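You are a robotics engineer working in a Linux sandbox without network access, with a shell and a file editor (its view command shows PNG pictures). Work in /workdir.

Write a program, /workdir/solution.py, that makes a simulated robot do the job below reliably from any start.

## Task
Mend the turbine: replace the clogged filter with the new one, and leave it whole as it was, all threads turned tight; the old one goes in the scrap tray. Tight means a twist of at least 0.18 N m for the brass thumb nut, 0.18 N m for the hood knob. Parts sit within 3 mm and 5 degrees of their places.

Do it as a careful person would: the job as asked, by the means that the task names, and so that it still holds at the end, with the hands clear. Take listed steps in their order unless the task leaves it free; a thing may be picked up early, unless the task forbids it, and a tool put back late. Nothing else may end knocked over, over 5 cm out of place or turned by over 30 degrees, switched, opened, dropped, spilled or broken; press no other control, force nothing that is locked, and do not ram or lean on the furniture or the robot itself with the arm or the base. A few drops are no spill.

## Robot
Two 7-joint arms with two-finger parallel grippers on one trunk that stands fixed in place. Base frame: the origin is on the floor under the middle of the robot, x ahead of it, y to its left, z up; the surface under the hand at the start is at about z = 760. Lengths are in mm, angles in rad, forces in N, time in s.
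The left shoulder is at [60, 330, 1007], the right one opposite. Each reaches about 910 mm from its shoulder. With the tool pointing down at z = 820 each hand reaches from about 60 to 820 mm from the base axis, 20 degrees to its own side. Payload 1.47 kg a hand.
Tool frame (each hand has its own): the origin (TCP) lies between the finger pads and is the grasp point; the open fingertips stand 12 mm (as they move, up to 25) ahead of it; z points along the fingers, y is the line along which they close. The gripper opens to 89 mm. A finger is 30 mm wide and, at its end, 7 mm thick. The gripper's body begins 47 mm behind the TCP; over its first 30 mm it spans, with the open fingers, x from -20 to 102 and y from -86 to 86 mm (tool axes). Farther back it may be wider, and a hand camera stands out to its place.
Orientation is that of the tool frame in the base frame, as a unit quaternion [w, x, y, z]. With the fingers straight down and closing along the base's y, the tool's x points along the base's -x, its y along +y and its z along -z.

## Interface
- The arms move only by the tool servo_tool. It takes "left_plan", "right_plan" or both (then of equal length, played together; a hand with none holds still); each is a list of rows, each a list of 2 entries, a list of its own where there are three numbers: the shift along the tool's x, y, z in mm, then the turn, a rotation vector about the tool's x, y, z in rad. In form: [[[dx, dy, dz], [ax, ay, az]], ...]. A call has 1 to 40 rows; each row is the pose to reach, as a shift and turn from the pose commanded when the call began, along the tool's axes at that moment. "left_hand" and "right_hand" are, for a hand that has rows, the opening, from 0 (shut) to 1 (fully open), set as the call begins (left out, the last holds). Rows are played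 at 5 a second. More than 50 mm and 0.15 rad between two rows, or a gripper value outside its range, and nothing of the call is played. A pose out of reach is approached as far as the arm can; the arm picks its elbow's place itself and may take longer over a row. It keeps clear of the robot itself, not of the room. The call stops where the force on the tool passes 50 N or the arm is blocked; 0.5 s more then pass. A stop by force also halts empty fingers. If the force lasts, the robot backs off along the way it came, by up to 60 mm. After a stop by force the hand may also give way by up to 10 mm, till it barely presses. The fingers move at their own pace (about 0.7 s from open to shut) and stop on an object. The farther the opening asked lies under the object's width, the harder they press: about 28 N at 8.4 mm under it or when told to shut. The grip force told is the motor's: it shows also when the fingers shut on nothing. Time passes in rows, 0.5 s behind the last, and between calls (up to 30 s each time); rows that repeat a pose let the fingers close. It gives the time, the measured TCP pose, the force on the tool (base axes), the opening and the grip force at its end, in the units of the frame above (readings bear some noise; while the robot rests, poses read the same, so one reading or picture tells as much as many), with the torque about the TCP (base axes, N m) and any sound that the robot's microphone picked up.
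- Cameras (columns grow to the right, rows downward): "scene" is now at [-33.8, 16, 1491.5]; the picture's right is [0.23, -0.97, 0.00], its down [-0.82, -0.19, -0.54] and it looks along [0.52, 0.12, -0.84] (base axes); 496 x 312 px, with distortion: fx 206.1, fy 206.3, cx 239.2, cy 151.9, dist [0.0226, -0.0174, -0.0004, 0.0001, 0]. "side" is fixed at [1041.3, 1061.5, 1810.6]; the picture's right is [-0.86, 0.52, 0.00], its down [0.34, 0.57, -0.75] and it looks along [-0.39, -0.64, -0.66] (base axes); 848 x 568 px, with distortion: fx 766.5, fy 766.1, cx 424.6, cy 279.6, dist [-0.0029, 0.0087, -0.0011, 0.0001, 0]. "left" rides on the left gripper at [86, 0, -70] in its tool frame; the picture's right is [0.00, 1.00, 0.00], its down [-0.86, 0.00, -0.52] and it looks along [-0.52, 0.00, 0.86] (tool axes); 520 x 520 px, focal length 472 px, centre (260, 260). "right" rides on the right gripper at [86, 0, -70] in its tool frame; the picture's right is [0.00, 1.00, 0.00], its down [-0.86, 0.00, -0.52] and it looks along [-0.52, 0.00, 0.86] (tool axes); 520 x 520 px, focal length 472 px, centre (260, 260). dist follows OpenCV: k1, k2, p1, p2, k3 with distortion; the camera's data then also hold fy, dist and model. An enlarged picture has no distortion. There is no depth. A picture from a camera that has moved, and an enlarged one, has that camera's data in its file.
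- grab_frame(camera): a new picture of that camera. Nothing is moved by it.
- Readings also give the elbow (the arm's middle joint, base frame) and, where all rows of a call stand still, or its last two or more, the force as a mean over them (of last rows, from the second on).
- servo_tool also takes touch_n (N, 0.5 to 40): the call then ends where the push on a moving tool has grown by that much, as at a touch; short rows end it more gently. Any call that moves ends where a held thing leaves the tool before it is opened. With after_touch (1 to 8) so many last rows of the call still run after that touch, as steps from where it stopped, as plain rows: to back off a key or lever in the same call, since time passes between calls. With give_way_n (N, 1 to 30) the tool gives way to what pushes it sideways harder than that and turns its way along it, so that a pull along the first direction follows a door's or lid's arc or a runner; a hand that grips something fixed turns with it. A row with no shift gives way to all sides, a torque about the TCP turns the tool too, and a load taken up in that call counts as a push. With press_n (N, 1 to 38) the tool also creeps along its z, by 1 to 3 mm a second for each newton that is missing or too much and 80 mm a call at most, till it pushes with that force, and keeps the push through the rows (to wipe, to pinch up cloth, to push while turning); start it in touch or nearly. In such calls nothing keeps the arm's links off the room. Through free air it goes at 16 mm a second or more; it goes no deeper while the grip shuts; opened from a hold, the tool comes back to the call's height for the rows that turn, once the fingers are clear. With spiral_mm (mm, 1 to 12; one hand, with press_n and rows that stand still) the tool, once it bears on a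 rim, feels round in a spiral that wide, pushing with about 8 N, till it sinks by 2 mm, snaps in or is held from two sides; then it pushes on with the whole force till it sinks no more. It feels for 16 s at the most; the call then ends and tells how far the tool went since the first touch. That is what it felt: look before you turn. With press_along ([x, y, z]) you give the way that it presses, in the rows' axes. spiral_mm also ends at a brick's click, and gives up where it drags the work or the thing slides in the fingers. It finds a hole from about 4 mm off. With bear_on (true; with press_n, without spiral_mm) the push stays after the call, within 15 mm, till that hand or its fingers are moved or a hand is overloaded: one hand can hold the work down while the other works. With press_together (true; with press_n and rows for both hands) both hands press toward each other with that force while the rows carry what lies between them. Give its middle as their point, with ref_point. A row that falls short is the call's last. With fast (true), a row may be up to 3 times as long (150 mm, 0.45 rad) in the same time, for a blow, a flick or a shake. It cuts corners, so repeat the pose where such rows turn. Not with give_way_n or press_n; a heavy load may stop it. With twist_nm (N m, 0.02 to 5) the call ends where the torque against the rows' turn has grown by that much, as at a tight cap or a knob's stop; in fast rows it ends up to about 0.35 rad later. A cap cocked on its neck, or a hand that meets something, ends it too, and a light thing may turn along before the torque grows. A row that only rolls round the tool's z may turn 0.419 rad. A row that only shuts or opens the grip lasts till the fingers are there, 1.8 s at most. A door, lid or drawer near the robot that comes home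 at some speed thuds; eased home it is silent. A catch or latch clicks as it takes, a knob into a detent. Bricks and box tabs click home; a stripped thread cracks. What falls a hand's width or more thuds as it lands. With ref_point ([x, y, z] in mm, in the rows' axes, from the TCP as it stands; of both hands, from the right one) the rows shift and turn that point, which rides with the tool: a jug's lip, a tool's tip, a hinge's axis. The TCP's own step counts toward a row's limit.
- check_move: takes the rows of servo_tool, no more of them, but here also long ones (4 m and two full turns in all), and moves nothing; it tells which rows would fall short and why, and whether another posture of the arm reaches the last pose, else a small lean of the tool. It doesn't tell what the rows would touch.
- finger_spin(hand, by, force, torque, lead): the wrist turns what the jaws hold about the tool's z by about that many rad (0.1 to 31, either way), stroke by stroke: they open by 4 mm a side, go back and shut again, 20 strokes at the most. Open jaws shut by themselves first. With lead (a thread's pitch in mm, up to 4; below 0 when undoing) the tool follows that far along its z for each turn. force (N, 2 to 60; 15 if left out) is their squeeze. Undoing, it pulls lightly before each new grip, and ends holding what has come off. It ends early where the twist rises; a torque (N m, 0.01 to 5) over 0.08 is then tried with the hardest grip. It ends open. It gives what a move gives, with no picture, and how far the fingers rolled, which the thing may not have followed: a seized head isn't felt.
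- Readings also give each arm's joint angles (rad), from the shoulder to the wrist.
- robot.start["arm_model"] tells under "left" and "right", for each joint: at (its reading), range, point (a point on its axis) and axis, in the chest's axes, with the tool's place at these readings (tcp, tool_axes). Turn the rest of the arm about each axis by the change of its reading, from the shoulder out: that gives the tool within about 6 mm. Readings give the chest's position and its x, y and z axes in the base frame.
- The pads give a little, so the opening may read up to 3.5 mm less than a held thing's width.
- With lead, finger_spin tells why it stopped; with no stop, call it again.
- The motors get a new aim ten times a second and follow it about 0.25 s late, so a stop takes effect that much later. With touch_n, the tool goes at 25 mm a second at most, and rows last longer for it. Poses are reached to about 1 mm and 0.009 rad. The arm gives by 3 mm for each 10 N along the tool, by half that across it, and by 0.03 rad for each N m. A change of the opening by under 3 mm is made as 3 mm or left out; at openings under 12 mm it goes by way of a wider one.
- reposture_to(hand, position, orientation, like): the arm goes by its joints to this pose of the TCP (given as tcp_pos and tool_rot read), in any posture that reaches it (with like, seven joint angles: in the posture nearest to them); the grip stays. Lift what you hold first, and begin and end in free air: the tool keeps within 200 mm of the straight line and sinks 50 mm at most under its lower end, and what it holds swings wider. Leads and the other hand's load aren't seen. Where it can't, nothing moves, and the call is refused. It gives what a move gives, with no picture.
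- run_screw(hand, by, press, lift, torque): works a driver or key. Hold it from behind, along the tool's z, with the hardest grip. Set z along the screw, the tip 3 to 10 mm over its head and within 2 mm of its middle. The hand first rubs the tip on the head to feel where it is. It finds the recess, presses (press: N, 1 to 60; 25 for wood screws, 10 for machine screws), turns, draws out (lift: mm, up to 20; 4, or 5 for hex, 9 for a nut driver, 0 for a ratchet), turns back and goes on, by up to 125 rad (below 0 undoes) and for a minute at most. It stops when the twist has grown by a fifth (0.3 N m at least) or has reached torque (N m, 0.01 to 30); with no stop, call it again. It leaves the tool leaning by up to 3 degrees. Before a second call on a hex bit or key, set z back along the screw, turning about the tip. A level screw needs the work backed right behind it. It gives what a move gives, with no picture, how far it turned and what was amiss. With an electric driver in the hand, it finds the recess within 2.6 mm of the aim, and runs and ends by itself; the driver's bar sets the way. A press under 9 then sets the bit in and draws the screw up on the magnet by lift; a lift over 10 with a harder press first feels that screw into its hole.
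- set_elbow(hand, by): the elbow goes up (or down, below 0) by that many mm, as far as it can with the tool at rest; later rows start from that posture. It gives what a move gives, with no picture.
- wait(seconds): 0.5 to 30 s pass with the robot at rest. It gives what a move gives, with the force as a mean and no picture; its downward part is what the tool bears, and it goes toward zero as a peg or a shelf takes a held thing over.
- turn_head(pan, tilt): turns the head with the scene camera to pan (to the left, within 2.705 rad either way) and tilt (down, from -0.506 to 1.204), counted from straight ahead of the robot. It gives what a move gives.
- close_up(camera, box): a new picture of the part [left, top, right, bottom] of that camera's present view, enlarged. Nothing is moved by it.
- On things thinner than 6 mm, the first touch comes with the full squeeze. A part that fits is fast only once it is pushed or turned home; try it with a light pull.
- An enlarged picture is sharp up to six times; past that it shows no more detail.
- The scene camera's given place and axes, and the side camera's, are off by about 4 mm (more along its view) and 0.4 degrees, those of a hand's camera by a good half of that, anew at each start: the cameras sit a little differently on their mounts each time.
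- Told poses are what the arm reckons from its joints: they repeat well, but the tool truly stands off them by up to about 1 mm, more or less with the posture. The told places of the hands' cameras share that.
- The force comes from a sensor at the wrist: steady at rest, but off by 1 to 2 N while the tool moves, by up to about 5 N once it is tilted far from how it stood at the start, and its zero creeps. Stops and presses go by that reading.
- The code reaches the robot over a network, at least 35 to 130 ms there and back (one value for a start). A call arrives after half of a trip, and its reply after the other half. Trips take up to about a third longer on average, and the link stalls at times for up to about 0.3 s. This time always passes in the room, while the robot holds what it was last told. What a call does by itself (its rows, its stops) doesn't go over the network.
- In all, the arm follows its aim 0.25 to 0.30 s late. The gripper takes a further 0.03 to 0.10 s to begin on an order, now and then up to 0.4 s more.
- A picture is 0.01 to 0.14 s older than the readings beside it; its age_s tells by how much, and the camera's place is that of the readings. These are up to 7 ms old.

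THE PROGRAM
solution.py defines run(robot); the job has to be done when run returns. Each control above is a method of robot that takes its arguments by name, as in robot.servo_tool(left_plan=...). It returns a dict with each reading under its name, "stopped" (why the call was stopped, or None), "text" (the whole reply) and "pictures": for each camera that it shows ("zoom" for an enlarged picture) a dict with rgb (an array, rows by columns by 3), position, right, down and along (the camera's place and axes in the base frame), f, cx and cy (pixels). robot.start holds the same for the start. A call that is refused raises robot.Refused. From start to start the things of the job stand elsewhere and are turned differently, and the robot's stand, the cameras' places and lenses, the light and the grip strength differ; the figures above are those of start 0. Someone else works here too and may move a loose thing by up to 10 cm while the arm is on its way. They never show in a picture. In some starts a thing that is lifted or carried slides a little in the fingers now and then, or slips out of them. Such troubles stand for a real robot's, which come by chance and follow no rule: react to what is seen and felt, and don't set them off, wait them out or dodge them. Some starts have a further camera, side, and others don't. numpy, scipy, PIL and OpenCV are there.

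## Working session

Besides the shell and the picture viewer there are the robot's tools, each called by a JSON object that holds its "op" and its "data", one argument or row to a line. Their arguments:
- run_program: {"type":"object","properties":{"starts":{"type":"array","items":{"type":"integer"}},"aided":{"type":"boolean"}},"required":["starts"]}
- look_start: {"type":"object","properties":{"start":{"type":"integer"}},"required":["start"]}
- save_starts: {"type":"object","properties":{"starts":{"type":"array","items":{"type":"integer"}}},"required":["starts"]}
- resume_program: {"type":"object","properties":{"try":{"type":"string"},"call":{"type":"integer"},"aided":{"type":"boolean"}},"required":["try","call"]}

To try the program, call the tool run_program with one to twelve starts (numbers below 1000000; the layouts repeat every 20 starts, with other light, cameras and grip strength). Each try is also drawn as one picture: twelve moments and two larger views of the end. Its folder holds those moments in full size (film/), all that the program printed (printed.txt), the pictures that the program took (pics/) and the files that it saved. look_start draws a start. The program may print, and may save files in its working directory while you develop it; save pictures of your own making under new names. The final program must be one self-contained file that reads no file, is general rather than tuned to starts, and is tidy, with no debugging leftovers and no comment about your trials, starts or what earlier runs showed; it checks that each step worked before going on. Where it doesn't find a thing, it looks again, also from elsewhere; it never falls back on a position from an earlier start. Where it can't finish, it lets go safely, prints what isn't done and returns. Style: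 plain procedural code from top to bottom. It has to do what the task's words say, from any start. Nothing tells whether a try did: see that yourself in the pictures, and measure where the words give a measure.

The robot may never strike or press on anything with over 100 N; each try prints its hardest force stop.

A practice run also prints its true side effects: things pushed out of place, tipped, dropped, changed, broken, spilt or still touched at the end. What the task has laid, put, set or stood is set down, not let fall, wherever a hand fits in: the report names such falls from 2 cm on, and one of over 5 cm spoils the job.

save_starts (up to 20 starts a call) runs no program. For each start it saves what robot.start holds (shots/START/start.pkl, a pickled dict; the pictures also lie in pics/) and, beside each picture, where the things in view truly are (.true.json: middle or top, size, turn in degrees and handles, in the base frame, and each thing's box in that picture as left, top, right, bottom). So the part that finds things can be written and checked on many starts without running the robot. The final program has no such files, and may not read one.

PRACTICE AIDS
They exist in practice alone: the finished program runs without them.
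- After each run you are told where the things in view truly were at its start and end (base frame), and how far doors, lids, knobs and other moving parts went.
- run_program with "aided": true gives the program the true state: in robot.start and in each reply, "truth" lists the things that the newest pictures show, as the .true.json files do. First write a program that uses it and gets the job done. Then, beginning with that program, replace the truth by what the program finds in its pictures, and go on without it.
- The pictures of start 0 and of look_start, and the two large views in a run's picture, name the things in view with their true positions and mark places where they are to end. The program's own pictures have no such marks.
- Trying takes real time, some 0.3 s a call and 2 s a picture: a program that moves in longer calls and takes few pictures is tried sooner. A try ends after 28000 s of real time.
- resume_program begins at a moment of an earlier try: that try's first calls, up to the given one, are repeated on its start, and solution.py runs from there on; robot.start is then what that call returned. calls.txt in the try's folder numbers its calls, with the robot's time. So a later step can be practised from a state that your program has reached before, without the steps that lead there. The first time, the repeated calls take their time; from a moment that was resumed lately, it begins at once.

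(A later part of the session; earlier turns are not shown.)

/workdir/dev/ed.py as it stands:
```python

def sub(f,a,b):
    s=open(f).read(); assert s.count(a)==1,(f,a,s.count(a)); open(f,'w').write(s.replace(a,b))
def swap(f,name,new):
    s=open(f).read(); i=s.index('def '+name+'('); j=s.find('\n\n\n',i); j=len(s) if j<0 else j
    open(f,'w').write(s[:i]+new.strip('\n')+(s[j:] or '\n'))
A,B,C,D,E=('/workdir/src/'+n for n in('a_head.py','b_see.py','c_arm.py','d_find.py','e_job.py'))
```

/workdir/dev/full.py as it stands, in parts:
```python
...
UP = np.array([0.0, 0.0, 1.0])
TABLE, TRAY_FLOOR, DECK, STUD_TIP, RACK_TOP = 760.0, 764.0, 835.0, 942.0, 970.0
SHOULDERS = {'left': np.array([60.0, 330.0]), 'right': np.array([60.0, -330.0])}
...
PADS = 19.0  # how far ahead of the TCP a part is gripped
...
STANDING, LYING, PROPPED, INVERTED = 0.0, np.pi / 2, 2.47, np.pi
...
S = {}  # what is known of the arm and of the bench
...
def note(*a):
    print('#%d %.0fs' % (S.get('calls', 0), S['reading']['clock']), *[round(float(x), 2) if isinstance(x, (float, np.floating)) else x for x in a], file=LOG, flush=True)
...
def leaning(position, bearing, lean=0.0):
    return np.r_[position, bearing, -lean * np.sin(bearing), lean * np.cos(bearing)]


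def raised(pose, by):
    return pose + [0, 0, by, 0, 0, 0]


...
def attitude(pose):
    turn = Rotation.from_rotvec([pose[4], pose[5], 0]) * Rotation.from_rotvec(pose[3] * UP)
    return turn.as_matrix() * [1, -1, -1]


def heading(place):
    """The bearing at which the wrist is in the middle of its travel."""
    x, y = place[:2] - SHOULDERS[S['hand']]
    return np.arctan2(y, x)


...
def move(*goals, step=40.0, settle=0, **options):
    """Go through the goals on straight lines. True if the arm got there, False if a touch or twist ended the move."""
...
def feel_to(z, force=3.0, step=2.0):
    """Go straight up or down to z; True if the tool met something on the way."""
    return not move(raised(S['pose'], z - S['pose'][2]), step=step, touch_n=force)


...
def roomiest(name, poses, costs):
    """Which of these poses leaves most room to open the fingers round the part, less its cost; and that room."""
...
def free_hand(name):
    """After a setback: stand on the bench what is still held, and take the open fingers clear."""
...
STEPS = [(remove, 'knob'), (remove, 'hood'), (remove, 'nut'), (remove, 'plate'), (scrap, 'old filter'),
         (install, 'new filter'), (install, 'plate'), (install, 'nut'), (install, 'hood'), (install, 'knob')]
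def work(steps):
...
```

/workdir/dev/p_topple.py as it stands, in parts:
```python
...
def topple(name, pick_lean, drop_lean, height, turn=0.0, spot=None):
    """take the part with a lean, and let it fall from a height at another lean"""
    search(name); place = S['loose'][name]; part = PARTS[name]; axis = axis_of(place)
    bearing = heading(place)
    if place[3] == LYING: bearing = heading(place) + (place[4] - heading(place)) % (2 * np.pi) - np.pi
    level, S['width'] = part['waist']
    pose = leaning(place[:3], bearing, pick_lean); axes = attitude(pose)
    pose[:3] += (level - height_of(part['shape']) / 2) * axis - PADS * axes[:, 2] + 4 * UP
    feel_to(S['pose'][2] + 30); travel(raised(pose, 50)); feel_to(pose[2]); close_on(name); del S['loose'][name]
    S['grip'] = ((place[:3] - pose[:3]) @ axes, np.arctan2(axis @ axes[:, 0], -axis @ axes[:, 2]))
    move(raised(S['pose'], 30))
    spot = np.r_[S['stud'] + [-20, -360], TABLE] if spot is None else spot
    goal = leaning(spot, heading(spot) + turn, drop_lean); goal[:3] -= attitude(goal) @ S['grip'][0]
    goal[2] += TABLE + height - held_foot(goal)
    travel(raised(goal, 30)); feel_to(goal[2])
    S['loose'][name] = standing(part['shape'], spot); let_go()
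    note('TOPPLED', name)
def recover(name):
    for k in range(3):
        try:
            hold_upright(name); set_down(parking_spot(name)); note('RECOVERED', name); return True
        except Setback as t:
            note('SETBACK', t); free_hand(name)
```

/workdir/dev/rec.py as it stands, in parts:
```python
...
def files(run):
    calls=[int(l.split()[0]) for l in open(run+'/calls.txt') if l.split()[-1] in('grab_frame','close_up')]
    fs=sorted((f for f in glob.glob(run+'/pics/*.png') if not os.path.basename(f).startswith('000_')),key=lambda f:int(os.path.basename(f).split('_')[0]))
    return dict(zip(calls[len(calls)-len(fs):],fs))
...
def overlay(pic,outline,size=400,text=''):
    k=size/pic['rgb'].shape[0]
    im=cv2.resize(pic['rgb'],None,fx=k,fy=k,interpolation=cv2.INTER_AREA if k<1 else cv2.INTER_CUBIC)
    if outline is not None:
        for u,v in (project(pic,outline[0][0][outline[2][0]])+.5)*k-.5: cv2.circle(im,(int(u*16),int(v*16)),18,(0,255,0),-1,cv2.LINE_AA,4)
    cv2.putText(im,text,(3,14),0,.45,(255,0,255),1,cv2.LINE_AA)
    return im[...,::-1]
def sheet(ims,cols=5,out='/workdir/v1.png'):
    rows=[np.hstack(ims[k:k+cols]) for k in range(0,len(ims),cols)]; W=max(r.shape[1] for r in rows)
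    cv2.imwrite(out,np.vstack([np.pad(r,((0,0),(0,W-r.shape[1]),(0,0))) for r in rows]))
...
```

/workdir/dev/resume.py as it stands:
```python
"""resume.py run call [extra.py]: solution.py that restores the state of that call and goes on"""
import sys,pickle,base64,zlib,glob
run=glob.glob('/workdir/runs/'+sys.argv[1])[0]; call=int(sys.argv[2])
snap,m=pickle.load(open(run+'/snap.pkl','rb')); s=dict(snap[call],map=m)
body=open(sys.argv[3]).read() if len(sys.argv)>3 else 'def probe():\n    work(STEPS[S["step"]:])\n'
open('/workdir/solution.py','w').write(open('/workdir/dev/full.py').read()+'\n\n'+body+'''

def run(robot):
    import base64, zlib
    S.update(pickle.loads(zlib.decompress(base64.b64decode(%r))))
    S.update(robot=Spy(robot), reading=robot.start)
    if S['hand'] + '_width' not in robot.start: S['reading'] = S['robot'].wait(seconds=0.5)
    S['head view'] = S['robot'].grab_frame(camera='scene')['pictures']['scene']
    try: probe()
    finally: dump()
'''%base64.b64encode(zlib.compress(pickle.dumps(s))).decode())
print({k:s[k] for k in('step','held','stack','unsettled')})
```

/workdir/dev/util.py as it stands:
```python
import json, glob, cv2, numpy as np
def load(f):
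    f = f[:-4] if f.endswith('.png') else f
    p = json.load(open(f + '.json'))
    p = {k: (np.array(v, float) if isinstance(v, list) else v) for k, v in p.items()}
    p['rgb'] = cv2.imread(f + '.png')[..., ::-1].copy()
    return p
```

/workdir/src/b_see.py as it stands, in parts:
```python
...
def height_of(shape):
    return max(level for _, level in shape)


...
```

```bash
cd /workdir; python3 - <<'EOF'
import sys; sys.path.insert(0,'/workdir/dev')
from ed import *
P='/workdir/dev/p_topple.py'
s=open(P).read(); i=s.index("    bearing = heading(place)\n"); j=s.index("    feel_to(S['pose'][2] + 30)")
s=s[:i]+'''    bearings = heading(place) + np.linspace(-2.5, 2.5, 31)
    if place[3] == LYING: bearings = [heading(place) + (place[4] - heading(place)) % (2 * np.pi) - np.pi]
    level, S['width'] = part['waist']; poses = []
    for bearing in bearings:
        pose = leaning(place[:3], bearing, pick_lean)
        pose[:3] += (level - height_of(part['shape']) / 2) * axis - PADS * attitude(pose)[:, 2] + 4 * UP; poses.append(pose)
    best, room = roomiest(name, poses, 0); pose = poses[best]; axes = attitude(pose); note('topple room', room)
'''+s[j:]
open(P,'w').write(s)
EOF
cat > /tmp/p.py <<'EOF'
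def probe():
    S['unsettled'] = False
    for name, args in (('nut', (.45, -.95, 2)), ('knob', (.45, -.95, 2)), ('new filter', (.45, -.95, 2)), ('hood', (.45, -.95, 2))):
        topple(name, *args, spot=np.r_[S['stud'] + [-50, -540], TABLE]); recover(name)
    work(STEPS[5:])
EOF
cat dev/p_topple.py /tmp/p.py > /tmp/q.py; python3 dev/resume.py 025_start43 138 /tmp/q.py; cat > dev/show.sh <<'EOF'
#!/bin/bash
# show.sh [run] : the notes of a run, briefly
r=$(ls -d /workdir/runs/${1:-*} | tail -1); echo $r
grep -v "^   #\|  tilt \| case \| tip \| calib " $r/log.txt | sed 's/np.float64//; s/array//; s/ pic [0-9]*//; s/  */ /g; s/support //; s/ z \[.*//' | cut -c1-150
EOF
chmod +x dev/show.sh
```

```text
{'step': 5, 'held': None, 'stack': [], 'unsettled': True}
```

{"op": "resume_program", "data": {
  "try": "025_start43",
  "call": 138,
  "aided": true
}}

```text
start 43: the program crashed; ended at 718 s after 63 calls; force stops 0; side effects: none; picture: runs/027_start43/film.png
truly, at the start (base frame, mm): new filter middle [448.0, -63.0, 782.0], turned 114.0 degrees; filter hood middle [575.0, -80.0, 884.0], turned -90.0 degrees; hood knob middle [575.0, -80.0, 942.0], turned -90.0 degrees; scrap tray top [590.0, -270.0, 764.0], turned -90.0 degrees
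truly, at the end (base frame, mm): new filter middle [448.0, -63.0, 782.0], turned 114.0 degrees; filter plate middle [604.0, -565.0, 767.0], turned -141.0 degrees; filter hood middle [615.0, -434.0, 809.0], turned -158.0 degrees; brass thumb nut middle [519.0, -505.0, 766.0], turned -4.0 degrees; hood knob middle [540.0, -581.0, 768.0], turned 170.0 degrees; clogged filter middle [590.0, -269.0, 786.0], turned -66.0 degrees; scrap tray top [590.0, -270.0, 764.0], turned -90.0 degrees; rack pole middle [804.0, -549.0, 874.0], turned -27.0 degrees; scrap tray middle [590.0, -270.0, 772.0], turned -90.0 degrees; front right rack shelf middle [897.0, -788.0, 778.0], turned -89.0 degrees
Traceback (most recent call last):
  File "solution.py", line 1244, in run
    try: probe()
         ~~~~~^^
  File "solution.py", line 1234, in probe
    topple(name, *args, spot=np.r_[S['stud'] + [-50, -540], TABLE]); recover(name)
    ~~~~~~^^^^^^^^^^^^^^^^^^^^^^^^^^^^^^^^^^^^^^^^^^^^^^^^^^^^^^^^^
  File "solution.py", line 1222, in topple
    travel(raised(goal, 30)); feel_to(goal[2])
    ~~~~~~^^^^^^^^^^^^^^^^^^
  File "solution.py", line 599, in travel
    follow(np.linspace(S['pose'], goal, int(max(np.linalg.norm(way[:2]) / 25, np.linalg.norm(way[3:]) / 0.13)) + 2))
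    ~~~~~~^^^^^^^^^^^^^^^^^^^^^^^^^^^^^^^^^^^^^^^^^^^^^^^^^^^^^^^^^^^^^^^^^^^^^^^^^^^^^^^^^^^^^^^^^^^^^^^^^^^^^^^^^^
  File "solution.py", line 594, in follow
    move(*path, end, step=30.0 if S['held'] else 45.0, settle=1)
    ~~~~^^^^^^^^^^^^^^^^^^^^^^^^^^^^^^^^^^^^^^^^^^^^^^^^^^^^^^^^
  File "solution.py", line 444, in move
    check_hold()
    ~~~~~~~~~~^^
  File "solution.py", line 469, in check_hold
    raise Setback('the %s slipped from the fingers' % name)
<run_path>.Setback: the knob slipped from the fingers
```

```bash
cd /workdir; dev/show.sh | sed -n '14,200p'
```

```text
#184 682s held nut [ 0.32 0.28 -0.48 0. ] 0.74 TRUE [519.0, -506.0, 785.0] tilt 180
#186 686s set down nut [ 520.11 -505.36 760. ] dz 0.18
#188 689s RECOVERED nut
#191 693s far knob [ 496.64 -409.09 768.5 0. 0. ] 0.75 TRUE [495.0, -409.0, 768.0] tilt 0
#191 693s grip pose knob [ 496.64 -409.09 787. -0.96 0. 0. ] (([ 0. , 0. , 18.5]), (0.0)) room 28.43
#195 699s near knob [ 496.34 -409.19 768.5 0. 0. ] 0.64 TRUE [495.0, -409.0, 768.0] tilt 0
#195 699s topple room 25.84
```

```bash
cd /workdir; tail -6 runs/027_start43/log.txt | cut -c1-250; cat > /tmp/p.py <<'EOF'
def probe():
    S['unsettled'] = False
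    for name, args in (('nut', (.45, -.95, 2)), ('knob', (.45, -.95, 2)), ('knob', (.45, -.95, 2)), ('new filter', (.45, -.95, 2)), ('hood', (.45, -.95, 2))):
        try: topple(name, *args, spot=np.r_[S['stud'] + [-50, -560], TABLE])
        except Setback as t: note('PROBE SETBACK', t); free_hand(name)
        recover(name)
    work(STEPS[5:])
EOF
cat dev/p_topple.py /tmp/p.py > /tmp/q.py; python3 dev/resume.py 025_start43 138 /tmp/q.py
```

```text
   #196 703s servo {'touch_n': 3.0} [497.3, -409.6, 839.9] j7 0.78 F [-0.9, -0.4, -0.8] Tz 0.02 w 43.2  
   #197 706s servo  [494.6, -417.7, 839.3] j7 1.03 F [0.2, -0.5, -0.4] Tz 0.05 w 43.2  
   #198 712s servo {'touch_n': 3.0} [494.4, -417.4, 789.4] j7 0.93 F [-0.1, -0.3, -0.4] Tz 0.03 w 43.2  
   #199 713s servo  [494.3, -417.5, 789.7] j7 0.93 F [0.0, -0.6, 0.4] Tz 0.03 w 29.6  
   #200 714s servo  [493.9, -417.3, 818.8] j7 0.99 F [0.1, -0.5, -0.8] Tz 0.04 w 29.6  
   #201 718s servo  [510.1, -607.2, 819.5] j7 -2.68 F [-0.8, 0.7, -1.9] Tz -0.03 w 0.0 stopped in row 15 (right hand): the held thing left the tool; the commanded pose is now the measured one 
{'step': 5, 'held': None, 'stack': [], 'unsettled': True}
```

{"op": "resume_program", "data": {
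  "try": "025_start43",
  "call": 138,
  "aided": true
}}

```text
start 43: the program ran to its end; ended at 1908 s after 464 calls; force stops 0; side effects: none; picture: runs/028_start43/film.png
truly, at the start (base frame, mm): new filter middle [448.0, -63.0, 782.0], turned 114.0 degrees; filter hood middle [575.0, -80.0, 884.0], turned -90.0 degrees; hood knob middle [575.0, -80.0, 942.0], turned -90.0 degrees; scrap tray top [590.0, -270.0, 764.0], turned -90.0 degrees
truly, at the end (base frame, mm): new filter middle [575.0, -80.0, 861.0], turned 120.0 degrees; filter plate middle [575.0, -81.0, 891.0], turned -88.0 degrees; filter hood middle [534.0, -642.0, 798.0], turned -123.0 degrees; brass thumb nut middle [591.0, -433.0, 766.0], turned 61.0 degrees; hood knob middle [494.0, -408.0, 768.0], turned 125.0 degrees; clogged filter middle [590.0, -269.0, 786.0], turned -66.0 degrees; scrap tray top [590.0, -270.0, 764.0], turned -90.0 degrees
Setback: the nut did not catch its thread
Setback: the nut does not get tight
Setback: the nut did not catch its thread
Setback: the nut met no seat
Setback: the nut met no seat
Setback: the nut met no seat
Not done: install the nut, install the hood, install the knob
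```

```bash
cd /workdir; dev/show.sh | sed -n '20,200p' | grep -v "held\|check\|top "
```

```text
#195 698s topple room 25.56
#204 723s TOPPLED knob
#207 728s far knob [ 525.55 -642.16 774.6 1.57 2.49] 0.65 
#207 728s grip pose knob [ 514.13 -633.41 793.61 -0.65 -0.55 -0.71] (([-5.95, -0. , 23.08]), (-0.6707963267948965)) room 48.53
#211 734s near knob [ 525.25 -642.53 774.6 1.57 2.5 ] 0.62 
#218 749s set down knob [ 496.11 -409.36 760. ] dz -0.69
#223 758s far knob [ 497.16 -407.79 768.5 0. 0. ] 0.75 
#223 758s grip pose knob [ 497.16 -407.79 787. -0.96 0. 0. ] (([ 0. , 0. , 18.5]), (0.0)) room 28.11
#227 763s near knob [ 496.54 -407.79 768.5 0. 0. ] 0.64 
#235 776s set down knob [ 496.11 -409.36 760. ] dz 0.19
#237 779s RECOVERED knob
#240 782s far knob [ 496.64 -409.36 768.5 0. 0. ] 0.74 
#240 782s grip pose knob [ 496.64 -409.36 787. -0.96 0. 0. ] (([ 0. , 0. , 18.5]), (0.0)) room 28.4
#244 788s near knob [ 496.37 -409.23 768.5 0. 0. ] 0.65 
#244 788s topple room 25.82
#253 813s TOPPLED knob
#256 818s far knob [ 527.19 -638.69 774.6 1.57 2.56] 0.66 
#256 818s grip pose knob [ 515.15 -630.82 793.61 -0.58 -0.49 -0.75] (([-5.95, -0. , 23.08]), (-0.6707963267948964)) room 46.31
#260 824s near knob [ 527.08 -638.65 774.6 1.57 2.57] 0.64 
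#267 840s set down knob [ 496.11 -409.36 760. ] dz -0.39
#272 848s far knob [ 498.98 -407.27 768.5 0. 0. ] 0.75 
#272 848s grip pose knob [ 498.98 -407.27 787. -0.95 0. 0. ] (([ 0. , 0. , 18.5]), (0.0)) room 26.43
#276 853s near knob [ 498.4 -406.72 768.5 0. 0. ] 0.62 
#284 865s set down knob [ 496.11 -409.36 760. ] dz 0.15
#286 868s RECOVERED knob
#289 874s far new filter [448.91 -63.47 782.5 0. 0. ] 0.72 
#289 874s grip pose new filter [448.91 -63.47 818.5 0.34 -0. 0. ] (([ 0., 0., 36.]), (0.0)) room 26.0
#293 879s near new filter [449.36 -63.09 782.5 0. 0. ] 0.67 
#293 879s topple room 31.59
#299 897s PROBE SETBACK the new filter slipped from the fingers
#304 906s far new filter [445.01 -63.38 782.5 0. 0. ] 0.7 
#304 906s grip pose new filter [445.01 -63.38 818.5 0.35 -0. 0. ] (([ 0., 0., 36.]), (0.0)) room 29.26
#308 911s near new filter [445.46 -63.38 782.5 0. 0. ] 0.66 
#316 925s set down new filter [ 460.11 -217.36 760. ] dz -0.25
#318 928s RECOVERED new filter
#321 933s far hood [ 617.12 -433.86 809.5 0. 0. ] 0.61 
#321 933s grip pose hood [ 617.12 -433.86 870. -0.83 0. 0. ] (([ 0. , 0. , 60.5]), (0.0)) room 28.55
#325 939s near hood [ 616.74 -433.71 809.5 0. 0. ] 0.53 
#325 939s topple room 26.36
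#334 967s TOPPLED hood
#337 971s far hood [ 531.2 -643.33 797.5 1.57 2.53] 0.53 
#337 971s grip pose hood [ 484.99 -611.01 816.51 -0.61 -0.52 -0.74] (([20.16, -0. , 55.98]), (-0.6707963267948964)) room 52.18
#341 982s near hood [ 531.57 -643.85 797.5 1.57 2.53] 0.41 
#343 988s SETBACK the fingers met something beside the hood
#348 995s far hood [ 532.98 -643.15 797.5 1.57 2.55] 0.52 
#348 995s grip pose hood [ 486.18 -611.71 816.51 -0.59 -0.5 -0.75] (([20.16, -0. , 55.98]), (-0.6707963267948968)) room 52.44
#352 1007s near hood [ 533.35 -642.93 797.5 1.57 2.54] 0.41 
#354 1012s SETBACK the fingers met something beside the hood
#359 1019s far hood [ 534.53 -642.93 797.5 1.57 2.56] 0.52 
#359 1019s grip pose hood [ 487.53 -611.77 816.51 -0.59 -0.5 -0.75] (([20.16, 0. , 55.98]), (-0.6707963267948964)) room 52.15
#363 1031s near hood [ 534.68 -643.08 797.5 1.57 2.56] 0.42 
#365 1036s SETBACK the fingers met something beside the hood
#375 1053s far new filter [ 460.86 -216.61 782.5 0. 0. ] 0.72 
#375 1053s grip pose new filter [ 460.86 -216.61 818.5 0.28 -0. 0. ] (([ 0., 0., 36.]), (0.0)) room 33.08
#379 1059s near new filter [ 461.39 -217.28 782.5 0. 0. ] 0.67 
#389 1085s touch new filter True dz -0.27 [0.08 0.07]
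#401 1102s far plate [ 605.35 -564.86 767. 0. 0. ] 0.52 
#401 1102s grip pose plate [ 605.35 -564.86 789. -0.8 0. 0. ] (([ 0., 0., 22.]), (0.0)) room 25.65
#405 1108s near plate [ 604.87 -565.46 767. 0. 0. ] 0.61 
#414 1132s touch plate True dz -0.41 [-0.01 -0.14]
#426 1148s far nut [ 520.36 -504.87 766.4 0. 0. ] 0.74 
#426 1148s grip pose nut [ 520.36 -504.87 786.5 -0.36 0. 0. ] (([ 0. , 0. , 20.1]), (0.0)) room 28.22
#430 1154s near nut [ 519.9 -504.87 766.4 0. 0. ] 0.74 
#439 1176s touch nut True dz -7.07 [ 0.28 -0.11]
#441 1187s SETBACK the nut did not catch its thread
#447 1203s set down nut [ 592.11 -433.36 760. ] dz 1.03
#457 1218s far nut [ 592.36 -433.36 766.4 0. 0. ] 0.74 TRUE [591.0, -434.0, 766.0] tilt 180
#457 1218s grip pose nut [ 592.36 -433.36 786.5 -0.19 0. 0. ] (([ 0. , 0. , 20.1]), (0.0)) room 29.93
#461 1224s near nut [ 591.93 -433.87 766.4 0. 0. ] 0.75 TRUE [591.0, -434.0, 766.0] tilt 180
#470 1244s touch nut True dz -1.21 [ 0.71 -0.04]
#481 1635s SETBACK the nut does not get tight
#504 1699s touch nut True dz -8.79 [-0.12 0.25]
#506 1710s SETBACK the nut did not catch its thread
#512 1725s set down nut [ 592.11 -433.36 760. ] dz 0.57
#522 1740s far nut [ 591.87 -432.87 766.4 0. 0. ] 0.74 TRUE [590.0, -433.0, 766.0] tilt 180
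#522 1740s grip pose nut [ 591.87 -432.87 786.5 -0.19 0. 0. ] (([ 0. , 0. , 20.1]), (0.0)) room 30.37
#526 1746s near nut [ 591.6 -433.05 766.4 0. 0. ] 0.76 TRUE [590.0, -433.0, 766.0] tilt 180
#535 1767s touch nut False dz -10.0 [ 0.18 -0.08]
#535 1767s SETBACK the nut met no seat
#541 1783s set down nut [ 592.11 -433.36 760. ] dz 0.33
#551 1798s far nut [ 591.87 -432.87 766.4 0. 0. ] 0.74 
#551 1798s grip pose nut [ 591.87 -432.87 786.5 -0.19 0. 0. ] (([ 0. , 0. , 20.1]), (0.0)) room 30.37
#555 1804s near nut [ 591.81 -433.08 766.4 0. 0. ] 0.74 
#564 1826s touch nut False dz -10.0 [0.54 0.24]
#564 1826s SETBACK the nut met no seat
#570 1842s set down nut [ 592.11 -433.36 760. ] dz 0.53
#580 1858s far nut [ 592.11 -433.36 766.4 0. 0. ] 0.75 TRUE [591.0, -433.0, 766.0] tilt 180
#580 1858s grip pose nut [ 592.11 -433.36 786.5 -0.19 0. 0. ] (([ 0. , 0. , 20.1]), (0.0)) room 30.17
#584 1864s near nut [ 592.3 -433.29 766.4 0. 0. ] 0.76 TRUE [591.0, -433.0, 766.0] tilt 180
#593 1885s touch nut False dz -10.0 [0. 0.61]
#593 1885s SETBACK the nut met no seat
#599 1901s set down nut [ 592.11 -433.36 760. ] dz 0.72
```

```bash
cd /workdir; grep "near nut\|held nut" runs/028_start43/log.txt | cut -c1-30 | head; python3 - <<'EOF'
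import sys; sys.path.insert(0,'/workdir/dev')
from rec import *
run='/workdir/runs/028_start43'; F=files(run); print(list(F)[:12])
ims=[overlay(load(F[c]),None,480,str(c)) for c in (146,178,162,184,211,341)]
sheet(ims,3)
EOF
grep -A22 "#439 .*touch" runs/028_start43/log.txt | cut -c1-220 | head -8; grep -A11 "#470 .*touch" runs/028_start43/log.txt | cut -c1-250
```

```text
#146 612s near nut pic 146 [ 5
#162 646s near nut pic 162 [ 5
#178 674s near nut pic 178 [ 5
#184 681s held nut pic 184 [ 1
#430 1154s near nut pic 430 [ 
#437 1167s held nut pic 437 [-
#445 1198s held nut pic 445 [-
#461 1224s near nut pic 461 [ 
#468 1236s held nut pic 468 [-
#502 1691s held nut pic 502 [-
[138, 139, 142, 146, 158, 162, 174, 178, 184, 191, 195, 207]
   #439 1176s servo {'touch_n': 3.0} [573.5, -79.6, 928.6] j7 -2.62 F [-0.7, -1.2, -0.2] Tz 0.03 w 26.9 stopped in row 26 (right hand): the force on the tool changed by as much as was asked; the commanded pose now lies o
#439 1176s touch nut True dz -7.07 [ 0.28 -0.11]
   #440 1184s servo {'press_n': 4.0, 'twist_nm': 0.25} [574.6, -81.9, 928.3] j7 1.89 F [-1.5, 1.0, 3.9] Tz 0.04 w 26.9  
   #441 1187s servo {'touch_n': 5.0} [574.7, -81.8, 931.0] j7 1.90 F [-1.0, 2.5, -2.4] Tz 0.04 w 26.9  
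#441 1187s SETBACK the nut did not catch its thread
   #442 1189s servo {'touch_n': 5.0} [574.6, -83.1, 938.1] j7 1.90 F [-0.1, 1.7, -1.8] Tz 0.02 w 26.9  
   #443 1192s servo {'touch_n': 10.0} [575.1, -83.9, 980.9] j7 1.93 F [-0.3, -0.9, -1.0] Tz 0.02 w 26.9  
   #444 1198s servo  [595.5, -434.1, 805.0] j7 -0.42 F [-0.5, -0.3, -1.3] Tz 0.03 w 26.9  
   #470 1244s servo {'touch_n': 3.0} [574.3, -79.1, 932.6] j7 -2.57 F [-0.6, -1.0, -1.0] Tz 0.03 w 26.4 stopped in row 23 (right hand): the force on the tool changed by as much as was asked; the commanded pose now lies on th 
#470 1244s touch nut True dz -1.21 [ 0.71 -0.04]
   #471 1253s servo {'press_n': 4.0, 'twist_nm': 0.25} [574.6, -81.5, 928.4] j7 1.96 F [-2.3, 0.4, 3.3] Tz 0.05 w 26.4  
   #472 1255s servo {'touch_n': 5.0} [574.8, -81.6, 930.9] j7 1.96 F [-2.2, 1.2, -1.9] Tz 0.04 w 26.4  
   #473 1256s servo  [574.4, -81.9, 928.4] j7 1.96 F [-2.0, 2.0, 1.2] Tz 0.04 w 26.4  
   #474 1257s servo  [574.4, -82.0, 928.4] j7 1.96 F [-0.4, -0.9, -0.5] Tz 0.03 w 38.7  
   #475 1264s servo  [576.9, -80.6, 931.0] j7 -1.72 F [-0.3, -0.9, -0.4] Tz 0.03 w 38.7  
   #476 1328s finge {'by': 31, 'force': 15, 'torque': 0.3, 'lead': 1.25} [574.9, -79.5, 928.8] j7 3.05 F [-0.5, -1.0, -0.5] Tz 0.03 w 41.6  {'fingers rolled': 20.595, 'strokes': 7}
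   #477 1387s finge {'by': 31, 'force': 15, 'torque': 0.3, 'lead': 1.25} [574.6, -79.2, 929.3] j7 2.79 F [-0.5, -0.9, 0.1] Tz 0.02 w 41.3  {'fingers rolled': 15.359, 'strokes': 6}
   #478 1447s finge {'by': 31, 'force': 15, 'torque': 0.3, 'lead': 1.25} [574.8, -79.9, 930.4] j7 2.79 F [-0.5, -1.0, -0.6] Tz 0.02 w 41.3  {'fingers rolled': 15.708, 'strokes': 6}
   #479 1507s finge {'by': 31, 'force': 15, 'torque': 0.3, 'lead': 1.25} [575.5, -79.7, 930.4] j7 2.80 F [-0.3, -1.2, -0.9] Tz 0.03 w 40.8  {'fingers rolled': 15.708, 'strokes': 6}
   #480 1567s finge {'by': 31, 'force': 15, 'torque': 0.3, 'lead': 1.25} [575.2, -80.0, 932.5] j7 2.82 F [-0.3, -1.1, -0.3] Tz 0.03 w 41.3  {'fingers rolled': 15.708, 'strokes': 6}
   #481 1635s finge {'by': 31, 'force': 15, 'torque': 0.3, 'lead': 1.25} [575.9, -79.2, 936.7] j7 -0.20 F [0.7, 1.8, -0.3] Tz 0.05 w 5.6 the grip shut on nothing {'fingers rolled': 12.566, 'strokes': 5}
```

View /workdir/v1.png

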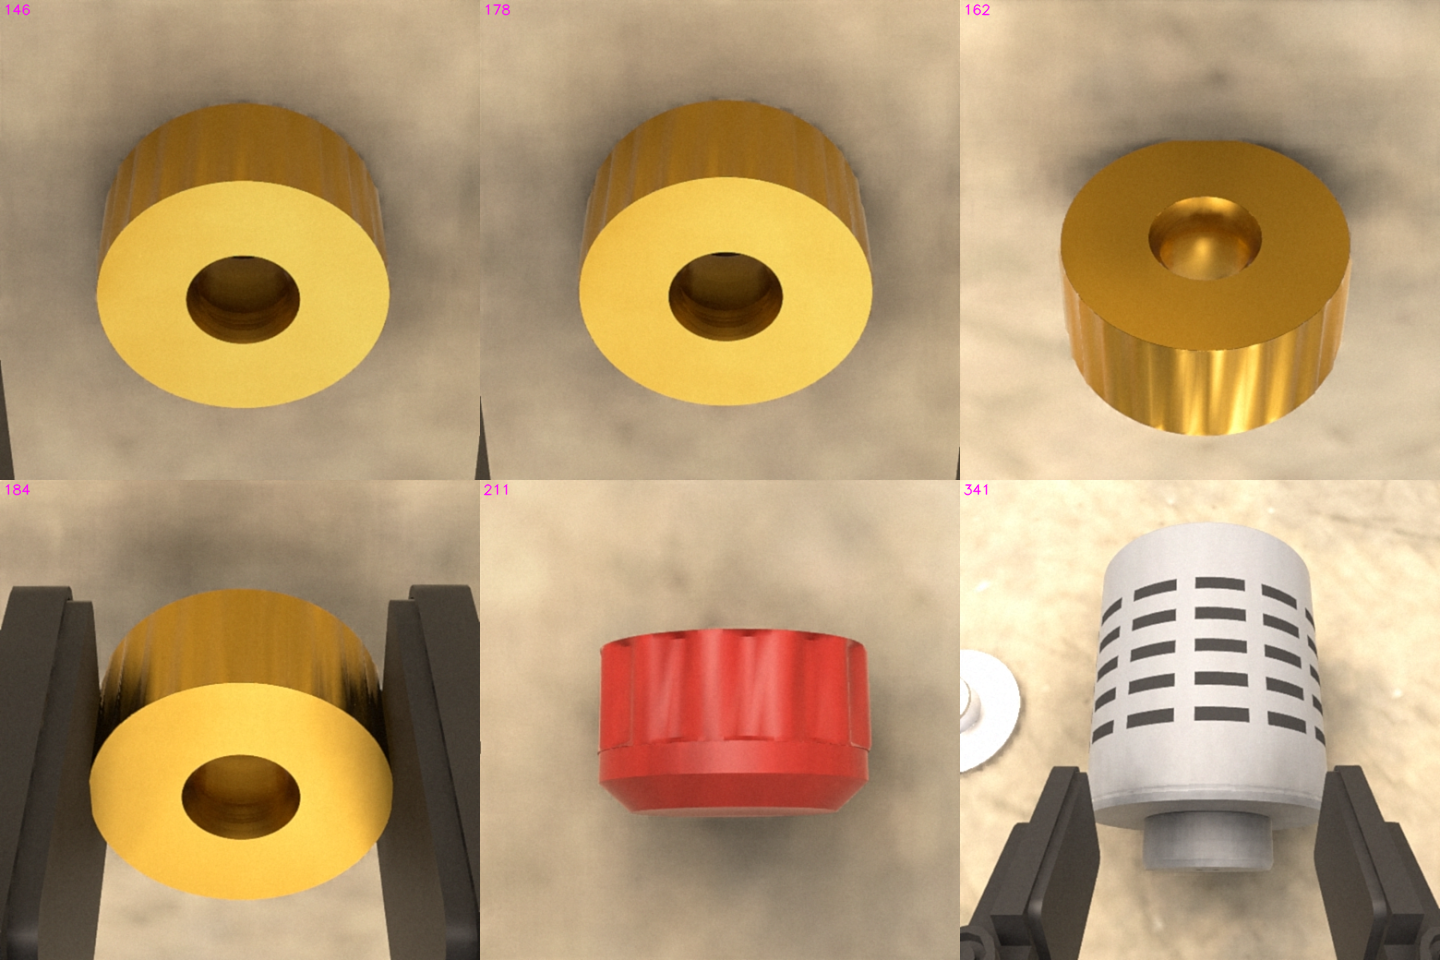

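```bash
cd /workdir; cat > /tmp/q.py <<'EOF'
def probe():
    sh = SHOULDERS[S['hand']]; first = True
    for d in (380, 460, 540, 620, 700):
        spot = np.r_[sh + d * np.array([np.cos(-0.3), np.sin(-0.3)]), 795]
        move(raised(S['pose'], max(0, 1000 - S['pose'][2])))
        move(leaning(spot + [-max(d - 600, 0), 0, 200], heading(spot)))
        for lean in (-1.4, -1.2, -0.95, 0.6, 0.8):
            line = ''
            for turn in np.arange(-2.4, 2.5, 0.4):
                goal = leaning(spot, heading(spot) + turn, lean)
                path = np.linspace(S['pose'], goal, 9)[1:]; back = attitude(S['pose']).T
                plan = [[(back @ (p - S['pose'])[:3]).tolist(), Rotation.from_matrix(back @ attitude(p)).as_rotvec().tolist()] for p in path]
                r = S['robot'].check_move(**{S['hand'] + '_plan': plan})
                t = r['text']
                if first: print(r)
                first = False
                bad = 'short' in t and 'no row' not in t.lower()
                if bad and turn == -2.4 and lean == -1.4: print(t)
                line += ' x' if bad else ' .'
                note(d, lean, round(turn, 1), t[:200])
            print(d, '%5.2f' % lean, line)
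EOF
python3 dev/resume.py 025_start43 138 /tmp/q.py
```

```text
{'step': 5, 'held': None, 'stack': [], 'unsettled': True}
```

{"op": "resume_program", "data": {
  "try": "025_start43",
  "call": 138,
  "aided": true
}}

```text
start 43: the program ran to its end; ended at 644 s after 336 calls; force stops 0; side effects: none; picture: runs/029_start43/film.png
truly, at the start (base frame, mm): new filter middle [448.0, -63.0, 782.0], turned 114.0 degrees; filter hood middle [575.0, -80.0, 884.0], turned -90.0 degrees; hood knob middle [575.0, -80.0, 942.0], turned -90.0 degrees; scrap tray top [590.0, -270.0, 764.0], turned -90.0 degrees
truly, at the end (base frame, mm): new filter middle [448.0, -63.0, 782.0], turned 114.0 degrees; filter plate middle [604.0, -565.0, 767.0], turned -141.0 degrees; filter hood middle [615.0, -434.0, 809.0], turned -158.0 degrees; brass thumb nut middle [519.0, -505.0, 766.0], turned 138.0 degrees; hood knob middle [495.0, -409.0, 768.0], turned 134.0 degrees; clogged filter middle [590.0, -269.0, 786.0], turned -66.0 degrees; scrap tray top [590.0, -270.0, 764.0], turned -90.0 degrees; rack pole middle [804.0, -549.0, 874.0], turned -27.0 degrees; scrap tray middle [590.0, -270.0, 772.0], turned -90.0 degrees; rack pole middle [980.0, -546.0, 874.0], turned 20.0 degrees; front right rack shelf middle [897.0, -788.0, 778.0], turned -89.0 degrees
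 -158.0, 'tilt': 0, 'foot_top_z': [760.0, 859.0]}, {'name': 'brass thumb nut', 'centre': [519.0, -505.0, 766.0], 'size': [28.0, 27.0, 13.0], 'yaw': 138.0, 'tilt': 0, 'foot_top_z': [760.0, 773.0]}, {'name': 'hood knob', 'centre': [495.0, -409.0, 768.0], 'size': [30.0, 29.0, 17.0], 'yaw': 134.0, 'tilt': 0, 'foot_top_z': [760.0, 777.0]}, {'name': 'clogged filter', 'centre': [590.0, -269.0, 786.0], 'size': [56.0, 56.0, 45.0], 'yaw': -66.0, 'tilt': 0, 'foot_top_z': [764.0, 809.0]}, {'name': 'scrap tray', 'top': [590.0, -270.0, 764.0], 'size': [92.0, 102.0], 'yaw': -90.0}, {'name': 'scrap tray', 'centre': [590.0, -270.0, 772.0], 'size': [100.0, 110.0, 25.0], 'yaw': -90.0, 'tilt': 0, 'foot_top_z': [760.0, 785.0]}, {'name': 'rack pole', 'centre': [804.0, -549.0, 874.0], 'size': [22.0, 23.0, 188.0], 'yaw': -27.0, 'tilt': 0, 'foot_top_z': [780.0, 968.0]}, {'name': 'spray turbine', 'centre': [575.0, -73.0, 851.0], 'size': [174.0, 120.0, 182.0], 'yaw': -90.0, 'tilt': 0, 'foot_top_z': [760.0, 942.0]}], 'pictures': {}}
380 -1.40  . . . . . . x . . . . . .
380 -1.20  . . . . . . x . . . . . .
380 -0.95  . . . . . . . . . . . . .
380  0.60  . . . . . . . . . . . . .
380  0.80  . . . . . . . . . . . . .
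460 -1.40  . . . . . . . . . . . . .
460 -1.20  . . . . . . . . . . . . .
460 -0.95  . . . . . . . . . . . . .
460  0.60  . . . . . . . . . . . . .
460  0.80  . . . . . . . . . . . . .
right hand would fall short: row 6, 7, 8 (row 6: the arm is stretched; short by 12.0 mm and 0.175 rad; no clear posture reaches the last pose from here; it does with the tool turned by [0.105, -0.367, 0.367] rad about the base axes)
540 -1.40  x . . . . . . . . . . . x
540 -1.20  x . . . . . . . . . . . x
540 -0.95  . . . . . . . . . . . . .
540  0.60  . . . . . . . . . . . . .
540  0.80  . . . . . . x . . . . . .
right hand would fall short: row 4, 5, 6, 7, 8 (row 4: the arm is stretched; short by 26.0 mm and 0.367 rad; no clear posture reaches the last pose from here)
620 -1.40  x x . . . . . . . . . x x
620 -1.20  x x . . . . . . . . . x x
620 -0.95  x x . . . . . . . . . x x
620  0.60  . . . . x x x x x . . . .
620  0.80  . . . . x x x x x . . . .
right hand would fall short: row 3, 4, 5, 6, 7, 8 (row 3: the arm is stretched; short by 24.0 mm and 0.279 rad; no clear posture reaches the last pose from here)
700 -1.40  x x x . . . . . . . x x x
700 -1.20  x x x . . . . . . . x x x
700 -0.95  x x x . . . . . . . x x x
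700  0.60  . . . x x x x x x x . . .
700  0.80  . . . x x x x x x x . . .
```

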